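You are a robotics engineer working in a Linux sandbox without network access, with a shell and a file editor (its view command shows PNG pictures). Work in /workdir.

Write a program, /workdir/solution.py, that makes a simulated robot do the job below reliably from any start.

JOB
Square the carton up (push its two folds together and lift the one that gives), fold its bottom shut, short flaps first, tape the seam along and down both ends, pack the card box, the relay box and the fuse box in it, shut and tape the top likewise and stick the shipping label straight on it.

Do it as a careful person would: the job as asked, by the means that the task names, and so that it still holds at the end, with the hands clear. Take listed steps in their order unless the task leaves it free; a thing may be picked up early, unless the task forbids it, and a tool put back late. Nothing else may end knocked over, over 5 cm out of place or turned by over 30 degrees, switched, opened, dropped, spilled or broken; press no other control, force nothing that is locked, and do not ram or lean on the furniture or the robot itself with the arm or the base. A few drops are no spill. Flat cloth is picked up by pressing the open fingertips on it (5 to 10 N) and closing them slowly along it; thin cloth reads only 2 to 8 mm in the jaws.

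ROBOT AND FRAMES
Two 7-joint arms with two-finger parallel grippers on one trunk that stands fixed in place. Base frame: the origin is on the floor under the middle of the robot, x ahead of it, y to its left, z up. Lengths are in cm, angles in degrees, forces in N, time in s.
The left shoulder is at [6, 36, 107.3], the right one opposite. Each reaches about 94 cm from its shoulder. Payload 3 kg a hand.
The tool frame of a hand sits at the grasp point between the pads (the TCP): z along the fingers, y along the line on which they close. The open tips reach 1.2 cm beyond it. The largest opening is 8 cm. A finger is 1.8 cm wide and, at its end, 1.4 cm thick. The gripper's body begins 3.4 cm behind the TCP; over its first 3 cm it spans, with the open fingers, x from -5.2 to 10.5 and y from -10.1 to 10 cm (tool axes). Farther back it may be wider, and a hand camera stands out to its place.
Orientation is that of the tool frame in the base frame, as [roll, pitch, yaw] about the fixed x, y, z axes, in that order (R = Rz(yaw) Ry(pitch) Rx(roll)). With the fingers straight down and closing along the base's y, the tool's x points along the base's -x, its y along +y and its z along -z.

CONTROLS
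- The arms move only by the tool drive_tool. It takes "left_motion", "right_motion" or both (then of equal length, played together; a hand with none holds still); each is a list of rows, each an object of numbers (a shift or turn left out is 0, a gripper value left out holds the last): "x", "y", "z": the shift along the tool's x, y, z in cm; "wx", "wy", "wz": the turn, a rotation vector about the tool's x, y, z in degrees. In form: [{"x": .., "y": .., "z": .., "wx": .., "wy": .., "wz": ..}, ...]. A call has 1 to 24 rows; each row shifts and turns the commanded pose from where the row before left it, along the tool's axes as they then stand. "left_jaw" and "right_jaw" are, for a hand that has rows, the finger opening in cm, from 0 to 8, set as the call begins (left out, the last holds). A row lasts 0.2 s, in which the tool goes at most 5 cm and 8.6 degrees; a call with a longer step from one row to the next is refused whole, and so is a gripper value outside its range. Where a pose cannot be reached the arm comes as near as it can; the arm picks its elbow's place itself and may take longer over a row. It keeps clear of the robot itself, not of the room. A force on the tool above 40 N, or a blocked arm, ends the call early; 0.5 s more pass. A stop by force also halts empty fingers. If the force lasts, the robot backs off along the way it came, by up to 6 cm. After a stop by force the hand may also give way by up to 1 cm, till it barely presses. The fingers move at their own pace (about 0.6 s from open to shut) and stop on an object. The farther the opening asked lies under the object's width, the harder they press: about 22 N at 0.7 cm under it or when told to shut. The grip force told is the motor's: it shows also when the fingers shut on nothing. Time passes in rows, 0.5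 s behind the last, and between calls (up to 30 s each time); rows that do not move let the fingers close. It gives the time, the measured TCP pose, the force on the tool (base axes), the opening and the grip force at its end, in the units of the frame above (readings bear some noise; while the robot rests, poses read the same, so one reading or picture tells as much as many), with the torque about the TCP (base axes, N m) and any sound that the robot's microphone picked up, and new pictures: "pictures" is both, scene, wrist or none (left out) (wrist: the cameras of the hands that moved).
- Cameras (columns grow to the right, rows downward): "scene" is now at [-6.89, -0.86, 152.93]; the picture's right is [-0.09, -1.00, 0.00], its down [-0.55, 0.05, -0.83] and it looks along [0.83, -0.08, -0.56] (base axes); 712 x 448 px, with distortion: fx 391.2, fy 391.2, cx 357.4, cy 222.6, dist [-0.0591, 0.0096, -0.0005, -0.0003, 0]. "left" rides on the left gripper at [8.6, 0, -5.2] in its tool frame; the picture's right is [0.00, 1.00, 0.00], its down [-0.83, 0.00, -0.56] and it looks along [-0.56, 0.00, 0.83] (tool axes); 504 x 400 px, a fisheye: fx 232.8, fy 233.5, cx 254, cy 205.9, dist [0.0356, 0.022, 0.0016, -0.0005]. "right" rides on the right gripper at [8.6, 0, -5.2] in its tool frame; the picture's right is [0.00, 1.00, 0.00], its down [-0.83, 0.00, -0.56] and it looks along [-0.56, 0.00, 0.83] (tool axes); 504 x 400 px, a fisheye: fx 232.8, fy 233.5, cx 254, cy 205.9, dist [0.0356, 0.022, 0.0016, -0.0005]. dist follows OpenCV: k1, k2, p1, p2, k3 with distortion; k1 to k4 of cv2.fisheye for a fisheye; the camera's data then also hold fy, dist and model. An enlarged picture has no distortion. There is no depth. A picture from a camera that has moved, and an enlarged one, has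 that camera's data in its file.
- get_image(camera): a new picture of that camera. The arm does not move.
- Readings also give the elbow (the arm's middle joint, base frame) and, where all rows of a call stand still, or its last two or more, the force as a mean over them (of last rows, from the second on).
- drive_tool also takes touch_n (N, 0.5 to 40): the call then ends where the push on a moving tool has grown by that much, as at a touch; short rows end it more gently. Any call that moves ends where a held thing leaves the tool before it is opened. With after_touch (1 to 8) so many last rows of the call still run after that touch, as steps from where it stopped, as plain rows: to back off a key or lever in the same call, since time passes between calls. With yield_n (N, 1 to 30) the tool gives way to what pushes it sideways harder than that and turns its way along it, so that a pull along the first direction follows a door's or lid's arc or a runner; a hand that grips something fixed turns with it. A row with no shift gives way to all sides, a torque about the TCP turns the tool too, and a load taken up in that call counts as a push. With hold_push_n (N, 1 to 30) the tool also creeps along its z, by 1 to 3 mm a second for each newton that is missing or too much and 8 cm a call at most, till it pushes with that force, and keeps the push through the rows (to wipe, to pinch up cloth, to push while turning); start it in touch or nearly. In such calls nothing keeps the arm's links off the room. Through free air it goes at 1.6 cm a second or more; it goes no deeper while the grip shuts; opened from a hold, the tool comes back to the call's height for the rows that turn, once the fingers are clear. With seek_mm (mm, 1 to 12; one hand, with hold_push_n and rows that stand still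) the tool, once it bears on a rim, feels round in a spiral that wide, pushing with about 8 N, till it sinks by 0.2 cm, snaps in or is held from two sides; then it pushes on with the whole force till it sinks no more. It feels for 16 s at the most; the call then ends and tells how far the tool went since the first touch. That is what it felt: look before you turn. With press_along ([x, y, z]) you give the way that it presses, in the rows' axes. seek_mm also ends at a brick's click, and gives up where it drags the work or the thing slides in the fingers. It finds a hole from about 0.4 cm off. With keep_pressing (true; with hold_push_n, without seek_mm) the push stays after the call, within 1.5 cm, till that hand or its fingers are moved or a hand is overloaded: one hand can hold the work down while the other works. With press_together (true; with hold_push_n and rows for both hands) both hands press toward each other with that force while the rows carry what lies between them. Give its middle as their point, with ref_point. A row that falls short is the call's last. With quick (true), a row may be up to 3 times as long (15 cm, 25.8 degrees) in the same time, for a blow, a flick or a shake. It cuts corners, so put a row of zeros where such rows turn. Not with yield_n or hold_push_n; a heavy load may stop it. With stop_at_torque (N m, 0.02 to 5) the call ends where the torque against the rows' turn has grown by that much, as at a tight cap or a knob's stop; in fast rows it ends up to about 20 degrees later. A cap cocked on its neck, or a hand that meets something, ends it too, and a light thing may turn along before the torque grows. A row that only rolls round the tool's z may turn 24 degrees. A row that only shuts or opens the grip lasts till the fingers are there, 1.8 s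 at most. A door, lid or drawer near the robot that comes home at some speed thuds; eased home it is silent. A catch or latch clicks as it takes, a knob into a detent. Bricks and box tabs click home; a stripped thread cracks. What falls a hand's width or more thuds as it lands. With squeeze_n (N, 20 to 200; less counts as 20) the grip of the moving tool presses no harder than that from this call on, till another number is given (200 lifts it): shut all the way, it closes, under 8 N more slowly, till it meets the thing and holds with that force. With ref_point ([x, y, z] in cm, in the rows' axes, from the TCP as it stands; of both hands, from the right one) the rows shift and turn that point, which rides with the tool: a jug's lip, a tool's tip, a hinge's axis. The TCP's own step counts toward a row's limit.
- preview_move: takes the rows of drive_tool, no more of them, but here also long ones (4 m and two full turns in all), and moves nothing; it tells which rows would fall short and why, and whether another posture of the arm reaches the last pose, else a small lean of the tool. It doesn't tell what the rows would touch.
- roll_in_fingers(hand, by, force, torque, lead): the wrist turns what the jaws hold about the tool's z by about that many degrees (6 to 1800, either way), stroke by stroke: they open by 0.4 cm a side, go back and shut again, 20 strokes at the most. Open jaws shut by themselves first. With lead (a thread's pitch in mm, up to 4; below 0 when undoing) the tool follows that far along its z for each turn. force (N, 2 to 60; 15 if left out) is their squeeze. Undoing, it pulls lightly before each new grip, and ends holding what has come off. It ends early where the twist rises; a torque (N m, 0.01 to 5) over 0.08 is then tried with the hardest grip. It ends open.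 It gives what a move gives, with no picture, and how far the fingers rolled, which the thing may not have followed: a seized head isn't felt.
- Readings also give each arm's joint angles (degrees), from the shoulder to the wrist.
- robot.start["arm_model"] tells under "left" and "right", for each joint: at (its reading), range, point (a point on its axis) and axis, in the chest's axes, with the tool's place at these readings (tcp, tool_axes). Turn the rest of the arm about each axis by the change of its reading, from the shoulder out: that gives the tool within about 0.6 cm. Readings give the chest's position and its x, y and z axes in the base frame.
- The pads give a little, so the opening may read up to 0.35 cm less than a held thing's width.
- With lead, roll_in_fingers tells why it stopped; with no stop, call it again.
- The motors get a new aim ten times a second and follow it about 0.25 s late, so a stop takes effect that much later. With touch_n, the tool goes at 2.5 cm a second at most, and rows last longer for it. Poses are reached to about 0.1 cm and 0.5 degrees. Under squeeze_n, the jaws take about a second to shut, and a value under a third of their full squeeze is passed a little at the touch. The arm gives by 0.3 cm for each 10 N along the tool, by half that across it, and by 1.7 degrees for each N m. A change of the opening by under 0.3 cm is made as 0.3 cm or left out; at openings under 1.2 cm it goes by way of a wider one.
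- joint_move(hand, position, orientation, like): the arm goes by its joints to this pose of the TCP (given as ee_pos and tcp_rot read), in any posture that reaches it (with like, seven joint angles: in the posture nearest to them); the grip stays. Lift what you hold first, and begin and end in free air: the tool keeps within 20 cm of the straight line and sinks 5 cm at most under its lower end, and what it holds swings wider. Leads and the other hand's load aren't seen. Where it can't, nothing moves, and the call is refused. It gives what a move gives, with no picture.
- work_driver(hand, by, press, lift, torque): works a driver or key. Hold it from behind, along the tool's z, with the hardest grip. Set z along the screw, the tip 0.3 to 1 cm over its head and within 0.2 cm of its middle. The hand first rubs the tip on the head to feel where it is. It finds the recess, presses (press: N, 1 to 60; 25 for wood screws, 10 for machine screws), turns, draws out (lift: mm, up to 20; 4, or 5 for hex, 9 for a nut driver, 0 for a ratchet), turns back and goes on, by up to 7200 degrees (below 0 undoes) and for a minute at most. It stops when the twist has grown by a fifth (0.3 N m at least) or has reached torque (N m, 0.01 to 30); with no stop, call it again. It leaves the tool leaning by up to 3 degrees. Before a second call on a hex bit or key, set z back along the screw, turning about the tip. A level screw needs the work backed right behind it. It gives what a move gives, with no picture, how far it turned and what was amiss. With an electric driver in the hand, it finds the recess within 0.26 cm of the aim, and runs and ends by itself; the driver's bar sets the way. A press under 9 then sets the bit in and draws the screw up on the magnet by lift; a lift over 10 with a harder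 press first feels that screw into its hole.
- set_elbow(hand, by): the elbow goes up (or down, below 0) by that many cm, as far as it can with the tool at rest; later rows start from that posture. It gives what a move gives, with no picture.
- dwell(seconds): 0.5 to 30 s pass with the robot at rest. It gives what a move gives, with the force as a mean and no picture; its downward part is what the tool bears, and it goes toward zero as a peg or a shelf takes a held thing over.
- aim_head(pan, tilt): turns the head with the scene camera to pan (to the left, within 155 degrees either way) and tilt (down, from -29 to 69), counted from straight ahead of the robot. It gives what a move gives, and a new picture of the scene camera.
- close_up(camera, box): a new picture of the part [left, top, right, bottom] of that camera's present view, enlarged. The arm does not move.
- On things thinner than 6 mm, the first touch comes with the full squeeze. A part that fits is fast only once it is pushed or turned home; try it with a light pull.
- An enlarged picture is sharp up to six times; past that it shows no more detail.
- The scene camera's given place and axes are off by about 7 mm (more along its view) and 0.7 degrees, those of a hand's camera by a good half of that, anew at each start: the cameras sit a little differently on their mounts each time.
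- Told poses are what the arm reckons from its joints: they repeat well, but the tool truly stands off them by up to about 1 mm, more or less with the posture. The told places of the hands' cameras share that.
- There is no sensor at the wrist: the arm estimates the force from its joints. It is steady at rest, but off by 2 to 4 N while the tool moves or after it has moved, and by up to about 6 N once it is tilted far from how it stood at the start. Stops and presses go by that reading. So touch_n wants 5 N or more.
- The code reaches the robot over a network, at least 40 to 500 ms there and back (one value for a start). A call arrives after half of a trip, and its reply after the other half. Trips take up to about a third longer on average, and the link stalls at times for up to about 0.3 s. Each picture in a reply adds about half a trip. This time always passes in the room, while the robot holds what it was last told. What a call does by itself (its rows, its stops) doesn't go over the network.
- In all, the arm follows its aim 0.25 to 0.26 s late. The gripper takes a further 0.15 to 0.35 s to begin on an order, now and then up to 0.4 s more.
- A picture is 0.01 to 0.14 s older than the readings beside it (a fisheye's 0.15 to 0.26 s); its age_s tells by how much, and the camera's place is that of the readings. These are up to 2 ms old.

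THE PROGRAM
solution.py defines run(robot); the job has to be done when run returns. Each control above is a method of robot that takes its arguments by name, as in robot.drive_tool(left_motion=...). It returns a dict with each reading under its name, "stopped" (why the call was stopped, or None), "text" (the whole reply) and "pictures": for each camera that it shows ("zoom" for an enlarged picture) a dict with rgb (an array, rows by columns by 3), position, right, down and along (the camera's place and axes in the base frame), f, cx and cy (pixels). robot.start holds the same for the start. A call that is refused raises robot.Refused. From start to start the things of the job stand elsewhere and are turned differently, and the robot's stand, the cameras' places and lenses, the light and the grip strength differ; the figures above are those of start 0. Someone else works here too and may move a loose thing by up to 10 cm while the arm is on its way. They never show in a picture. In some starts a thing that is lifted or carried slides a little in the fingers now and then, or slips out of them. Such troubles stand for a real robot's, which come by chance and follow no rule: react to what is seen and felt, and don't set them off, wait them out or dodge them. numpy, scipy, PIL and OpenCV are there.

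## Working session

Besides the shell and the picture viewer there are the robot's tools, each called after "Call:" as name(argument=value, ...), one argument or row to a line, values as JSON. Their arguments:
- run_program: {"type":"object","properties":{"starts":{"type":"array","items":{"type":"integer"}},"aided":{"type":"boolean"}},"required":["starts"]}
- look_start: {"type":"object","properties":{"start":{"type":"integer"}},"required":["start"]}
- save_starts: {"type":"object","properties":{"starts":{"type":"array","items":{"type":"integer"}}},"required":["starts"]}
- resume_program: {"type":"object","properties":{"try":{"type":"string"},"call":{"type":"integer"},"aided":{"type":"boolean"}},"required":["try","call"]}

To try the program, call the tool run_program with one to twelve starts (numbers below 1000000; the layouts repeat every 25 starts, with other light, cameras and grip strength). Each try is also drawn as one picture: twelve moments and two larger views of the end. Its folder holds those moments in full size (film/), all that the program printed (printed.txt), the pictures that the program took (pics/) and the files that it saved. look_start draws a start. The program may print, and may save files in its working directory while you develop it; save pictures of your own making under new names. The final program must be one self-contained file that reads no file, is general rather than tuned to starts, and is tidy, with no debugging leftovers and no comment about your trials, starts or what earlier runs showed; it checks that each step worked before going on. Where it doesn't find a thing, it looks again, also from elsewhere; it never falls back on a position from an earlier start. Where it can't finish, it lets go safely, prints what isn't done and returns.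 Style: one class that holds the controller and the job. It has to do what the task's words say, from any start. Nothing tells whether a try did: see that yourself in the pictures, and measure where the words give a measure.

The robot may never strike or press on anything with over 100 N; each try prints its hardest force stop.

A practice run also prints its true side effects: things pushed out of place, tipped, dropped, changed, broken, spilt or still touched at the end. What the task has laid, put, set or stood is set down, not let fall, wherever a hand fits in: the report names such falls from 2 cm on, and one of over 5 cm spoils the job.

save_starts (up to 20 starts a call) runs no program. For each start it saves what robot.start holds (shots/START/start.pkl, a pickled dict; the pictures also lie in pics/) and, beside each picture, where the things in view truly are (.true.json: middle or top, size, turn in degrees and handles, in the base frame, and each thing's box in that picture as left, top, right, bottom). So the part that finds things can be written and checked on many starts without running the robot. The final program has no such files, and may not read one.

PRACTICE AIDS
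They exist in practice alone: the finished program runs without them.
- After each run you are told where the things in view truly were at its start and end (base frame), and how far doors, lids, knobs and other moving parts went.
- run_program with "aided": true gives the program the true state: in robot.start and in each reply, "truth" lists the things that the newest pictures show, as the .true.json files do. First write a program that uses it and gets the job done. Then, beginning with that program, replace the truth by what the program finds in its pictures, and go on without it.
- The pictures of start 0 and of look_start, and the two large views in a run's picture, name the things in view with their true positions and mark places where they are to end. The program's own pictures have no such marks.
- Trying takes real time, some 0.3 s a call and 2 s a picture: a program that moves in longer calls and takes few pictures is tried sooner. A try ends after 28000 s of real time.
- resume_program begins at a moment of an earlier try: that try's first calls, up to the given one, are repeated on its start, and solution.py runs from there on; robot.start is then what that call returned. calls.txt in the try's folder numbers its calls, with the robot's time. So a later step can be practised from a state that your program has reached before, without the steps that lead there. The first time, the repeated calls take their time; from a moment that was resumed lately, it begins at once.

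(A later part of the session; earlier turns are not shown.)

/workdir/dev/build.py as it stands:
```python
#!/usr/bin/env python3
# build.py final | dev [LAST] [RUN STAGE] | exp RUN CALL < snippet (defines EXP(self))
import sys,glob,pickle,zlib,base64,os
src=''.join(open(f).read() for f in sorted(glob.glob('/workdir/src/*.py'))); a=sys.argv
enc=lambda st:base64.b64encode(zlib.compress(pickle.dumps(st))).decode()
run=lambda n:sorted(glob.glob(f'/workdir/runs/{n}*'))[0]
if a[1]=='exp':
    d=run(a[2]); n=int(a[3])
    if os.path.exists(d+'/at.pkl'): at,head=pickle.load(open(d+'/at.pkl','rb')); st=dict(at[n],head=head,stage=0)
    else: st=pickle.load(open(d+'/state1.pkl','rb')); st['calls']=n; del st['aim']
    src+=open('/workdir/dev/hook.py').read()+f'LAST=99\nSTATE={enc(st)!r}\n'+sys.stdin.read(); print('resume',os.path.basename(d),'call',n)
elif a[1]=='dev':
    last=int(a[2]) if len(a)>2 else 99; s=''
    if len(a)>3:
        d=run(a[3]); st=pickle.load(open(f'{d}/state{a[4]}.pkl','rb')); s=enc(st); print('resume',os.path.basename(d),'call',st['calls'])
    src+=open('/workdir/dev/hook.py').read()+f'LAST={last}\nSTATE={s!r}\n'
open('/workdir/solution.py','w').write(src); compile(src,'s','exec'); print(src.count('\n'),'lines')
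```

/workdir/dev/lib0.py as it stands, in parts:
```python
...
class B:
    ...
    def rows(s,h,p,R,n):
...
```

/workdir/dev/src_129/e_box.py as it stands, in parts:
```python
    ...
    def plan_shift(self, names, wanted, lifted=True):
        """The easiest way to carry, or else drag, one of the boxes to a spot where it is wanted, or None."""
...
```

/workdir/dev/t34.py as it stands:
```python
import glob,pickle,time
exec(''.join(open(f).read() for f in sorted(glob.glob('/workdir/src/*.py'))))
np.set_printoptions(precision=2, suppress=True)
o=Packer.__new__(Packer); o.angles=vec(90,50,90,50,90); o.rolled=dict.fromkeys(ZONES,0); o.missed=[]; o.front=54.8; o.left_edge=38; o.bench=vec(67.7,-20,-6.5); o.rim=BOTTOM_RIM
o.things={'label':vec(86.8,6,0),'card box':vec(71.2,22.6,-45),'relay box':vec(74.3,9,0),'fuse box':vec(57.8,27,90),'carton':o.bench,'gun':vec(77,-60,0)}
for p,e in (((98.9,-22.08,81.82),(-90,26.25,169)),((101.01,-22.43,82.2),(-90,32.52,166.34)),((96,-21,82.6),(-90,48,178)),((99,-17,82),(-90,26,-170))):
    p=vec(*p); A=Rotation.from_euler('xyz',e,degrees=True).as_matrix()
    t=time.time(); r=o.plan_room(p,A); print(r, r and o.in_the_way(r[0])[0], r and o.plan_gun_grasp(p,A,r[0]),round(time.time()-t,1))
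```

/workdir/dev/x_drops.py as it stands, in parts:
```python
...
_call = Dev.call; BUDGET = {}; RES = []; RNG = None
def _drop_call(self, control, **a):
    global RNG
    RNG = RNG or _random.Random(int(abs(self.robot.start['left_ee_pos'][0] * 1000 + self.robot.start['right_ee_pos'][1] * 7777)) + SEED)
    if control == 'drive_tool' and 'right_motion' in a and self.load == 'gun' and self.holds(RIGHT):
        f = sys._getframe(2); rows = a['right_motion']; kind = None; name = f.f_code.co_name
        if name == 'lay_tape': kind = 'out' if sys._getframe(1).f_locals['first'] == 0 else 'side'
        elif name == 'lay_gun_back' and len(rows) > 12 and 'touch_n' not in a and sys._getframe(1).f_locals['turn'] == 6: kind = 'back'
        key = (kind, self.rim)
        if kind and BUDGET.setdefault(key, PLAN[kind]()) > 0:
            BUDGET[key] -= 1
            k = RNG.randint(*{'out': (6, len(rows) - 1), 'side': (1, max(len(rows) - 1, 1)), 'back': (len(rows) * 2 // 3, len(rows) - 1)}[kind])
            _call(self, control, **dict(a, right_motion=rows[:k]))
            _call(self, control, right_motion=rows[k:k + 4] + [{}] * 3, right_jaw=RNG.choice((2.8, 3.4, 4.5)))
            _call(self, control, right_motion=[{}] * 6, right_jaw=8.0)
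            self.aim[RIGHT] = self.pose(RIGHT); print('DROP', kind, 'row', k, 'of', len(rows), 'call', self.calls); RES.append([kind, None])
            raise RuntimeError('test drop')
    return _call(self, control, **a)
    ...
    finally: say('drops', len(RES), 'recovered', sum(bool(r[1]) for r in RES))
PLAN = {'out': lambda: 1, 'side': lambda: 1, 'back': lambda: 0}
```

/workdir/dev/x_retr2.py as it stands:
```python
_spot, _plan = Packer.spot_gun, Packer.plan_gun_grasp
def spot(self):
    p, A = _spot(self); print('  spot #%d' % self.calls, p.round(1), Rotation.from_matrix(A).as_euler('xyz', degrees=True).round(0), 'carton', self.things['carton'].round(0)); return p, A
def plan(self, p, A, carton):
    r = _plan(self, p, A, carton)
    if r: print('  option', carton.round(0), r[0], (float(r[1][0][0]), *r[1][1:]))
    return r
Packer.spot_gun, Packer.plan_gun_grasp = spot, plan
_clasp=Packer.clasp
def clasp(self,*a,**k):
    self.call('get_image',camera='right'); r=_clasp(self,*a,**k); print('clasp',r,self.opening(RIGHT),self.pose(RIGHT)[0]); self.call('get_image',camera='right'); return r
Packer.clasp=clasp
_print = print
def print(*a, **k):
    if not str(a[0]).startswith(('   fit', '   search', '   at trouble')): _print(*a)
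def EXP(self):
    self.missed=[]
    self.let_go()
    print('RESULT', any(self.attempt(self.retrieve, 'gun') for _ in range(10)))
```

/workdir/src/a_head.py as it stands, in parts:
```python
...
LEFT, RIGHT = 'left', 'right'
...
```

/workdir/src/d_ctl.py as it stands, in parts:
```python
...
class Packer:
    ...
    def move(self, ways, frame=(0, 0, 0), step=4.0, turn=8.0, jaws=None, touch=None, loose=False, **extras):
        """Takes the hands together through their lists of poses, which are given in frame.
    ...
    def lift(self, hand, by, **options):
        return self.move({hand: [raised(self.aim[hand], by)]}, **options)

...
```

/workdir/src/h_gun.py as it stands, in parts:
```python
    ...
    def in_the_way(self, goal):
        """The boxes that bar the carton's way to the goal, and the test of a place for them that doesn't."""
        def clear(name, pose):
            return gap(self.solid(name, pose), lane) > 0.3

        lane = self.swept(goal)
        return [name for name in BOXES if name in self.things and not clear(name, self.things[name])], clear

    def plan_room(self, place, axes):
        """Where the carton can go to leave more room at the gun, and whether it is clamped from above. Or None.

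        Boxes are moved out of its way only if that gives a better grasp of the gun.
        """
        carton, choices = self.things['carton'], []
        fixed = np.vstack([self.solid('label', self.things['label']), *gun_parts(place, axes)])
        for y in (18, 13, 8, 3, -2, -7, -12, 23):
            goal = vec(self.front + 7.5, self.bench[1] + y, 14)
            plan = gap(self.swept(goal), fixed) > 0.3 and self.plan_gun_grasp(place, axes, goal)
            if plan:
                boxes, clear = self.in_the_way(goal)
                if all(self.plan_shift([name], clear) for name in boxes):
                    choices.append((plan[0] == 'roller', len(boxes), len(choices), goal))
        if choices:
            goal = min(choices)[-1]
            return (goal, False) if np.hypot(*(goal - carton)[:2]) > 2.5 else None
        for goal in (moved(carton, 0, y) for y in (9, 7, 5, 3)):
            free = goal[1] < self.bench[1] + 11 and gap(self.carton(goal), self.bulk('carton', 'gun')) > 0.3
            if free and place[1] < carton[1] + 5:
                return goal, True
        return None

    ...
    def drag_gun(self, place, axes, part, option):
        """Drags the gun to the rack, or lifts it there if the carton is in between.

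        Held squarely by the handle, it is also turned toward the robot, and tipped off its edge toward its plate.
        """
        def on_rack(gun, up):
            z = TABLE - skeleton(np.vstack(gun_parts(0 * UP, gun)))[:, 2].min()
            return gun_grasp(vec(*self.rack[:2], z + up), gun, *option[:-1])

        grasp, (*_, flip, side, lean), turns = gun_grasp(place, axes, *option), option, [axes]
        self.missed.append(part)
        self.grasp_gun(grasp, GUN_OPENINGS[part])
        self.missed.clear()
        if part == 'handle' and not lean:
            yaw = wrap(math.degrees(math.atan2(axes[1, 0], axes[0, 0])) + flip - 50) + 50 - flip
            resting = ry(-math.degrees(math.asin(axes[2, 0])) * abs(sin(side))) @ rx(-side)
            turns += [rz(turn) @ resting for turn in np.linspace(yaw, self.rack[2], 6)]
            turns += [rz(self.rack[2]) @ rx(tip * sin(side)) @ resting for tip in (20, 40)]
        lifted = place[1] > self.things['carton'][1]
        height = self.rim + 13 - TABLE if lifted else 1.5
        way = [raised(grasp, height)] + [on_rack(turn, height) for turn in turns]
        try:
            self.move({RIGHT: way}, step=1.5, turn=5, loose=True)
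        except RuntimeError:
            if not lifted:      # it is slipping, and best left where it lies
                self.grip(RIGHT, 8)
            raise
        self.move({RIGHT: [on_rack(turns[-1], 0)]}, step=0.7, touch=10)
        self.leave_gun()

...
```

```bash
cd /workdir && python3 - <<'E'
def sub(f,a,b):
    f='/workdir/src/'+f; s=open(f).read(); assert s.count(a)==1,(s.count(a),a); open(f,'w').write(s.replace(a,b))
sub('h_gun.py',"""                boxes, clear = self.in_the_way(goal)
                if all(self.plan_shift([name], clear) for name in boxes):
                    choices.append((plan[0] == 'roller', len(boxes), len(choices), goal))
""","""                (part, (*_, lean)), (boxes, clear) = plan, self.in_the_way(goal)
                if all(self.plan_shift([name], clear) for name in boxes):
                    choices.append(((part == 'roller') * (1 + abs(lean)), len(boxes), len(choices), goal))
""")
E
python3 dev/t34.py; python3 dev/build.py exp 132_start128 210 < dev/x_retr2.py
```

```text
(array([62.3, -2. , 14. ]), False) ['relay box'] ('roll', (array([3.68, 1.05, 0.  ]), 3.8, 0, -10, 0, 90, 0)) 3.0
(array([62.3,  3. , 14. ]), False) ['relay box'] ('roller', (array([14.15, -5.05,  0.  ]), 0, 0, 20, 0, 90, 0)) 3.0
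(array([62.3, -2. , 14. ]), False) ['relay box'] ('roll', (array([3.68, 1.05, 0.  ]), 3.8, 0, 20, 0, 90, 0)) 3.1
(array([62.3,  3. , 14. ]), False) ['relay box'] ('roll', (array([3.68, 1.05, 0.  ]), 3.8, 0, -20, 0, 90, 0)) 2.7
resume 132_start128 call 210
1943 lines
```

Call:
resume_program(
  try="132_start128",
  call=210,
  aided=true,
)

```text
start 128: the program ran to its end; ended at 1034 s after 352 calls; force stops 0; side effects: none; picture: runs/136_start128/film.png
truly, at the start (base frame, cm): carton middle [73.8, -18.5, 74.2], turned -90.0 degrees; card box middle [68.3, 0.0, 75.8], turned 4.0 degrees; carton inside top [69.3, -18.5, 82.8], turned -90.0 degrees; relay box middle [67.3, 8.5, 75.4], turned -4.0 degrees; fuse box middle [59.5, 19.2, 75.6], turned 5.0 degrees; shipping label middle [86.8, 6.0, 81.5], turned -90.0 degrees; carton front bottom flap middle [64.4, -18.5, 74.2], turned to 0.0 degrees (shut 90.0, open 0.0); carton left bottom flap middle [64.8, -15.0, 74.9], turned to 0.0 degrees (shut 90.0, open 0.0); carton back bottom flap middle [64.4, -35.5, 75.2], turned to 0.0 degrees (shut 90.0, open 0.0); carton right bottom flap middle [64.8, -39.0, 74.5], turned to -0.0 degrees (shut 90.0, open 0.0); carton left wall middle [73.8, -15.0, 74.9], turned to 2.0 degrees (shut 90.0, open 0.0); carton back wall middle [73.8, -35.5, 75.2], turned to 178.0 degrees (shut 90.0, open 0.0); label feeder middle [89.4, 6.0, 77.7], turned -90.0 degrees; carton left top flap middle [82.8, -15.0, 74.9], turned to 0.0 degrees (shut 90.0, open 0.0); carton front top flap middle [83.2, -18.5, 74.2], turned to 0.0 degrees (shut 90.0, open 0.0); carton back top flap middle [83.2, -35.5, 75.2], turned to 0.0 degrees (shut 90.0, open 0.0)
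truly, at the end (base frame, cm): carton middle [60.2, 6.4, 87.6], turned -166.0 degrees; card box middle [71.2, 22.6, 75.8], turned -45.0 degrees; carton inside top [62.3, -2.0, 92.1], turned -166.0 degrees; relay box middle [65.3, 12.5, 75.4], turned 0.0 degrees; fuse box middle [57.8, 27.0, 75.6], turned 90.0 degrees; shipping label middle [86.8, 6.0, 81.5], turned -90.0 degrees
truly, parts that move: carton front bottom flap turns from 90 (shut) to 0 (open) degrees: 0 at the start, 0 to 90.3 on the way, 51 at the end; carton left bottom flap turns from 90 (shut) to 0 (open) degrees: 0 at the start, 0 to 165.1 on the way, 87.7 at the end; carton back bottom flap turns from 90 (shut) to 0 (open) degrees: 0 at the start, -0.2 to 90.3 on the way, 50.9 at the end; carton right bottom flap turns from 90 (shut) to 0 (open) degrees: -0 at the start, -0 to 167.3 on the way, 88 at the end; carton left wall turns from 90 (shut) to 0 (open) degrees: 2 at the start, 2 to 134 on the way, 89.5 at the end; carton back wall turns from 90 (shut) to 0 (open) degrees: 178 at the start, 46 to 178 on the way, 90.5 at the end; carton left top flap turns from 90 (shut) to 0 (open) degrees: 0 at the start, 0 to 1 on the way, 1 at the end; carton front top flap turns from 90 (shut) to 0 (open) degrees: 0 at the start, 0 to 2.9 on the way, 1.2 at the end
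short by 0.8 cm and 0.0 degrees)']
Trouble: a hand fell short
  spot #453 [ 99.  -22.6  81.7] [-89.  26. 165.] carton [62. -2. 14.]
  option [62. -2. 14.] roll (3.68, 3.8, 0, -20, 0, 90, 0)
clasp True 5.45 [ 93.58 -21.04  81.85]
  #461 drag_gun:1388<retrieve_gun:1423 ['right hand out of reach, approached as far as the arm can: row 9 (row 9: joint 6 at its end (1 is at the shoulder); short by 1.0 cm and 0.0 degrees)']
  #462 drag_gun:1393<retrieve_gun:1423 ['right hand out of reach, approached as far as the arm can: row 2 (row 2: joint 6 at its end (1 is at the shoulder); short by 0.7 cm and 0.0 degrees)']
Trouble: a hand fell short
  spot #483 [ 99.1 -22.8  81.7] [-89.  26. 164.] carton [62. -2. 14.]
  option [62. -2. 14.] roll (3.68, 3.8, 0, -20, 0, 90, 0)
clasp True 5.45 [ 93.7  -21.14  81.82]
  #491 drag_gun:1388<retrieve_gun:1423 ['right hand out of reach, approached as far as the arm can: row 7 (row 7: joint 6 at its end (1 is at the shoulder); short by 1.2 cm and 0.0 degrees)']
  #492 drag_gun:1393<retrieve_gun:1423 ['right hand out of reach, approached as far as the arm can: row 2 (row 2: joint 6 at its end (1 is at the shoulder); short by 0.7 cm and 0.0 degrees)']
Trouble: a hand fell short
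  spot #513 [ 99.2 -22.9  81.8] [-89.  26. 163.] carton [62. -2. 14.]
  option [62. -2. 14.] roll (3.68, 3.8, 0, -20, 0, 90, 0)
clasp True 5.45 [ 93.8  -21.22  81.79]
  #521 drag_gun:1388<retrieve_gun:1423 ['right hand out of reach, approached as far as the arm can: row 7 (row 7: joint 6 at its end (1 is at the shoulder); short by 1.5 cm and 0.0 degrees)']
  #522 drag_gun:1393<retrieve_gun:1423 ['right hand out of reach, approached as far as the arm can: row 2 (row 2: joint 6 at its end (1 is at the shoulder); short by 0.8 cm and 0.0 degrees)']
Trouble: a hand fell short
  spot #543 [ 99.2 -22.9  81.8] [-89.  26. 163.] carton [62. -2. 14.]
  option [62. -2. 14.] roll (3.68, 3.8, 0, -20, 0, 90, 0)
clasp True 5.45 [ 93.94 -21.25  81.83]
  #551 drag_gun:1388<retrieve_gun:1423 ['right hand out of reach, approached as far as the arm can: row 7 (row 7: joint 6 at its end (1 is at the shoulder); short by 1.2 cm and 0.0 degrees)']
  #552 drag_gun:1393<retrieve_gun:1423 ['right hand out of reach, approached as far as the arm can: row 2 (row 2: joint 6 at its end (1 is at the shoulder); short by 0.7 cm and 0.0 degrees)']
Trouble: a hand fell short
RESULT False
== 0 exp: call 562 t 1034 real 732 bw=90 bb=51 rb=88 lb=88 fb=51 lw=90 rw=90 bt=-1 rt=0 lt=1 ft=1
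end at stage 1
```

```bash
cd /workdir && grep -v "^ *>" runs/136_start128/log.txt | cut -c1-190 | grep -A3 "^55[01] " | head -12; head -20 runs/136_start128/dev.txt | cut -c1-250; python3 - <<'E'
def sub(f,a,b):
    f='/workdir/src/'+f; s=open(f).read(); assert s.count(a)==1,(s.count(a),a); open(f,'w').write(s.replace(a,b))
sub('h_gun.py',"""        self.move({RIGHT: [on_rack(turns[-1], 0)]}, step=0.7, touch=10)
""","""        self.lift(RIGHT, -height, step=0.7, touch=10, loose=True)
""")
E
sed -n 120,150p src/h_gun.py
```

```text
550 d drag_gun:1388<retrieve_gun:1423<retrieve:1754 r [ 73.  -46.6  83.4] F[ 1.  3. -3.] M[-0.12, 0.39, -0.35] w5.45 q[  28   53  -47  117  -31  -29 -118]
551 d drag_gun:1388<retrieve_gun:1423<retrieve:1754 r [ 67.2 -53.9  83.5] F[ 0.  1. -4.] M[-0.18, 0.14, -0.28] w5.45 q[ -11   38   -4  129    3  -33 -179]
552 d drag_gun:1393<retrieve_gun:1423<retrieve:1754 r [ 66.9 -54.3  83.4] F[ 1.  1. -4.] M[-0.15, 0.25, -0.24] w5.45 q[ -12   38   -4  129    2  -33 -179]
554 d reach:721<let_go:764<let_go:1827 r [ 66.8 -54.4 107.3] F[ 1.  0. -6.] M[-0.25, 0.08, -0.13] w5.45 q[  10    5  -27  133   -2   -3 -177]
555 j swing:706<reach:723<let_go:764 r [ 91.9 -21.6 107.4] F[ 0.  2. -5.] M[-0.09, 0.08, -0.25] w5.45 q[  26   48  -23   65  -15   31 -136]
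  spot #225 [ 99.  -22.2  81.8] [-91.  26. 170.] carton [ 66. -20.  -9.]
  option [62. -2. 14.] roll (3.68, 3.8, 0, -10, 0, 90, 0)
  option [62. -7. 14.] roller (14.15, 0, 0, 20, 0, 90, -22)
  option [ 62. -12.  14.] roller (14.15, 0, 0, 20, 0, 90, -22)
  option [ 62. -17.  14.] roller (14.15, 0.7, 0, 30, 0, 90, -22)
  option [ 62. -22.  14.] roller (14.15, 0.7, 0, 30, 0, 90, -22)
  option [62.  3. 14.] roll (3.68, 3.8, 0, -10, 0, 90, 0)
clasp True 0.0 [ 42.   -59.99 109.98]
  spot #273 [ 98.9 -22.1  81.8] [-88.  26. 168.] carton [62. -2. 14.]
  option [62. -2. 14.] roll (3.68, 3.8, 0, -20, 0, 90, 0)
clasp True 5.45 [ 93.51 -20.78  81.89]
  #281 drag_gun:1388<retrieve_gun:1423 ['right hand out of reach, approached as far as the arm can: row 7 (row 7: joint 6 at its end (1 is at the shoulder); short by 0.6 cm and 0.0 degrees)']
  #282 drag_gun:1393<retrieve_gun:1423 ['right hand out of reach, approached as far as the arm can: row 2 (row 2: joint 6 at its end (1 is at the shoulder); short by 0.6 cm and 0.0 degrees)']
Trouble: a hand fell short
  #287 let_go:765<let_go:1827 stopped in row 6 (right hand): the force on the tool changed by as much as was asked; the commanded pose now l
  spot #303 [ 98.9 -22.2  81.8] [-88.  26. 168.] carton [62. -2. 14.]
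  option [62. -2. 14.] roll (3.68, 3.8, 0, -20, 0, 90, 0)
clasp True 5.46 [ 93.53 -20.9   81.84]
  #311 drag_gun:1388<retrieve_gun:1423 ['right hand out of reach, approached as far as the arm can: row 7 (row 7: joint 6 at its end (1 is at the shoulder); short by 0.7 cm and 0.0 degrees)']
  #312 drag_gun:1393<retrieve_gun:1423 ['right hand out of reach, approached as far as the arm can: row 2 (row 2: joint 6 at its end (1 is at the shoulder); short by 0.7 cm and 0.0 degrees)']

        Held squarely by the handle, it is also turned toward the robot, and tipped off its edge toward its plate.
        """
        def on_rack(gun, up):
            z = TABLE - skeleton(np.vstack(gun_parts(0 * UP, gun)))[:, 2].min()
            return gun_grasp(vec(*self.rack[:2], z + up), gun, *option[:-1])

        grasp, (*_, flip, side, lean), turns = gun_grasp(place, axes, *option), option, [axes]
        self.missed.append(part)
        self.grasp_gun(grasp, GUN_OPENINGS[part])
        self.missed.clear()
        if part == 'handle' and not lean:
            yaw = wrap(math.degrees(math.atan2(axes[1, 0], axes[0, 0])) + flip - 50) + 50 - flip
            resting = ry(-math.degrees(math.asin(axes[2, 0])) * abs(sin(side))) @ rx(-side)
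            turns += [rz(turn) @ resting for turn in np.linspace(yaw, self.rack[2], 6)]
            turns += [rz(self.rack[2]) @ rx(tip * sin(side)) @ resting for tip in (20, 40)]
        lifted = place[1] > self.things['carton'][1]
        height = self.rim + 13 - TABLE if lifted else 1.5
        way = [raised(grasp, height)] + [on_rack(turn, height) for turn in turns]
        try:
            self.move({RIGHT: way}, step=1.5, turn=5, loose=True)
        except RuntimeError:
            if not lifted:      # it is slipping, and best left where it lies
                self.grip(RIGHT, 8)
            raise
        self.lift(RIGHT, -height, step=0.7, touch=10, loose=True)
        self.leave_gun()

    def flip_gun(self, place, axes):
        """Lifts the upturned gun by the handle's end till it hangs, turns it round and lays it down."""
        self.grasp_gun(gun_grasp(place, axes, vec(-13.3, HANDLE[1], 0), 0.7, 0, 0, 0, 180), 8)
```

```bash
cd /workdir && python3 dev/build.py exp 132_start128 210 < dev/x_retr2.py
```

```text
resume 132_start128 call 210
1943 lines
```

Call:
resume_program(
  try="132_start128",
  call=210,
  aided=true,
)

```text
start 128: the program ran to its end; ended at 569 s after 112 calls; force stops 0; side effects: none; picture: runs/137_start128/film.png
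truly, at the start (base frame, cm): carton middle [73.8, -18.5, 74.2], turned -90.0 degrees; card box middle [68.3, 0.0, 75.8], turned 4.0 degrees; carton inside top [69.3, -18.5, 82.8], turned -90.0 degrees; relay box middle [67.3, 8.5, 75.4], turned -4.0 degrees; fuse box middle [59.5, 19.2, 75.6], turned 5.0 degrees; shipping label middle [86.8, 6.0, 81.5], turned -90.0 degrees; carton front bottom flap middle [64.4, -18.5, 74.2], turned to 0.0 degrees (shut 90.0, open 0.0); carton left bottom flap middle [64.8, -15.0, 74.9], turned to 0.0 degrees (shut 90.0, open 0.0); carton back bottom flap middle [64.4, -35.5, 75.2], turned to 0.0 degrees (shut 90.0, open 0.0); carton right bottom flap middle [64.8, -39.0, 74.5], turned to -0.0 degrees (shut 90.0, open 0.0); carton left wall middle [73.8, -15.0, 74.9], turned to 2.0 degrees (shut 90.0, open 0.0); carton back wall middle [73.8, -35.5, 75.2], turned to 178.0 degrees (shut 90.0, open 0.0); label feeder middle [89.4, 6.0, 77.7], turned -90.0 degrees; carton left top flap middle [82.8, -15.0, 74.9], turned to 0.0 degrees (shut 90.0, open 0.0); carton front top flap middle [83.2, -18.5, 74.2], turned to 0.0 degrees (shut 90.0, open 0.0); carton back top flap middle [83.2, -35.5, 75.2], turned to 0.0 degrees (shut 90.0, open 0.0)
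truly, at the end (base frame, cm): carton middle [60.1, 6.4, 87.6], turned -166.0 degrees; card box middle [71.2, 22.6, 75.8], turned -45.0 degrees; carton inside top [62.2, -2.1, 92.1], turned -166.0 degrees; relay box middle [65.3, 12.5, 75.4], turned 0.0 degrees; fuse box middle [57.8, 27.0, 75.6], turned 90.0 degrees; shipping label middle [86.8, 6.0, 81.5], turned -90.0 degrees; red tape gun middle [66.4, -64.1, 76.9], turned -3.0 degrees; carton back wall middle [64.3, -10.5, 87.6], turned to 90.1 degrees (shut 90.0, open 0.0); carton back bottom flap middle [63.5, -7.3, 95.4], turned to 50.7 degrees (shut 90.0, open 0.0)
truly, parts that move: carton front bottom flap turns from 90 (shut) to 0 (open) degrees: 0 at the start, 0 to 51.3 on the way, 51 at the end; carton left bottom flap turns from 90 (shut) to 0 (open) degrees: 0 at the start, 0 to 87.6 on the way, 87.4 at the end; carton back bottom flap turns from 90 (shut) to 0 (open) degrees: 0 at the start, 0 to 51.3 on the way, 50.7 at the end; carton right bottom flap turns from 90 (shut) to 0 (open) degrees: -0 at the start, -0 to 88 on the way, 88 at the end; carton left wall turns from 90 (shut) to 0 (open) degrees: 2 at the start, 2 to 90.1 on the way, 89.9 at the end; carton back wall turns from 90 (shut) to 0 (open) degrees: 178 at the start, 89.9 to 178 on the way, 90.1 at the end; carton left top flap turns from 90 (shut) to 0 (open) degrees: 0 at the start, 0 to 1 on the way, 1 at the end; carton front top flap turns from 90 (shut) to 0 (open) degrees: 0 at the start, 0 to 5.5 on the way, 1.7 at the end
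  spot #225 [ 98.9 -22.2  81.8] [-91.  26. 170.] carton [ 66. -20.  -9.]
  option [62. -2. 14.] roll (3.68, 3.8, 0, -10, 0, 90, 0)
  option [62. -7. 14.] roller (14.15, 0, 0, 20, 0, 90, -22)
  option [ 62. -12.  14.] roller (14.15, 0, 0, 20, 0, 90, -22)
  option [ 62. -17.  14.] roller (14.15, 0.7, 0, 30, 0, 90, -22)
  option [62.  3. 14.] roll (3.68, 3.8, 0, -10, 0, 90, 0)
clasp True 0.0 [ 42.02 -60.   110.02]
  #236 carry:1041<shift:1058 stopped in row 2 (left hand): the force on the tool changed by as much as was asked; the commanded pose now li
  spot #273 [ 98.8 -22.2  81.9] [-90.  26. 169.] carton [62. -2. 14.]
  option [62. -2. 14.] roll (3.68, 3.8, 0, -10, 0, 90, 0)
clasp True 5.45 [ 93.8  -21.26  82.44]
  spot #297 [ 69.  -60.1  81.7] [-90.  26. 170.] carton [62. -2. 14.]
  option [62. -2. 14.] handle (-8.0, np.float64(0.2), 0, 30, 0, 90, 0)
clasp True 3.42 [ 75.35 -61.16  86.92]
  spot #322 [ 66.4 -64.1  76.9] [-1. -1. -3.] carton [62. -2. 14.]
RESULT True
== 0 exp: call 322 t 568 real 217 bw=90 bb=51 rb=88 lb=87 fb=51 lw=90 rw=90 bt=-0 rt=0 lt=1 ft=2
end at stage 1
```

```bash
cd /workdir && python3 - <<'E'
s=open('/workdir/dev/x_drops.py').read()
s=s.replace("        key = (kind, self.rim)\n","""        elif name == 'roll' and f.f_locals['stations'][0][0] > 12 and f.f_locals['stations'][0][1] < 0 and RNG.random() < 0.4: kind = 'far'
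        key = (kind, self.rim)
""").replace("{'out': (6,","{'far': (1, 1), 'out': (6,").replace("PLAN = {'out': lambda: 1, 'side': lambda: 1, 'back': lambda: 0}","PLAN = {'out': lambda: 0, 'side': lambda: 0, 'back': lambda: 0, 'far': lambda: 1}")
s=s.replace("_call(self, control, right_motion=rows[k:k + 4] + [{}] * 3,","_call(self, control, right_motion=(rows[k:k + 4] if kind != 'far' else []) + [{}] * 3,")
open('/workdir/dev/x_drops.py','w').write(s)
E
python3 dev/build.py dev && cat dev/x_drops.py >> solution.py && echo "SEED=41" >> solution.py && python3 -c "compile(open('/workdir/solution.py').read(),'s','exec')"
```

```text
1924 lines
```

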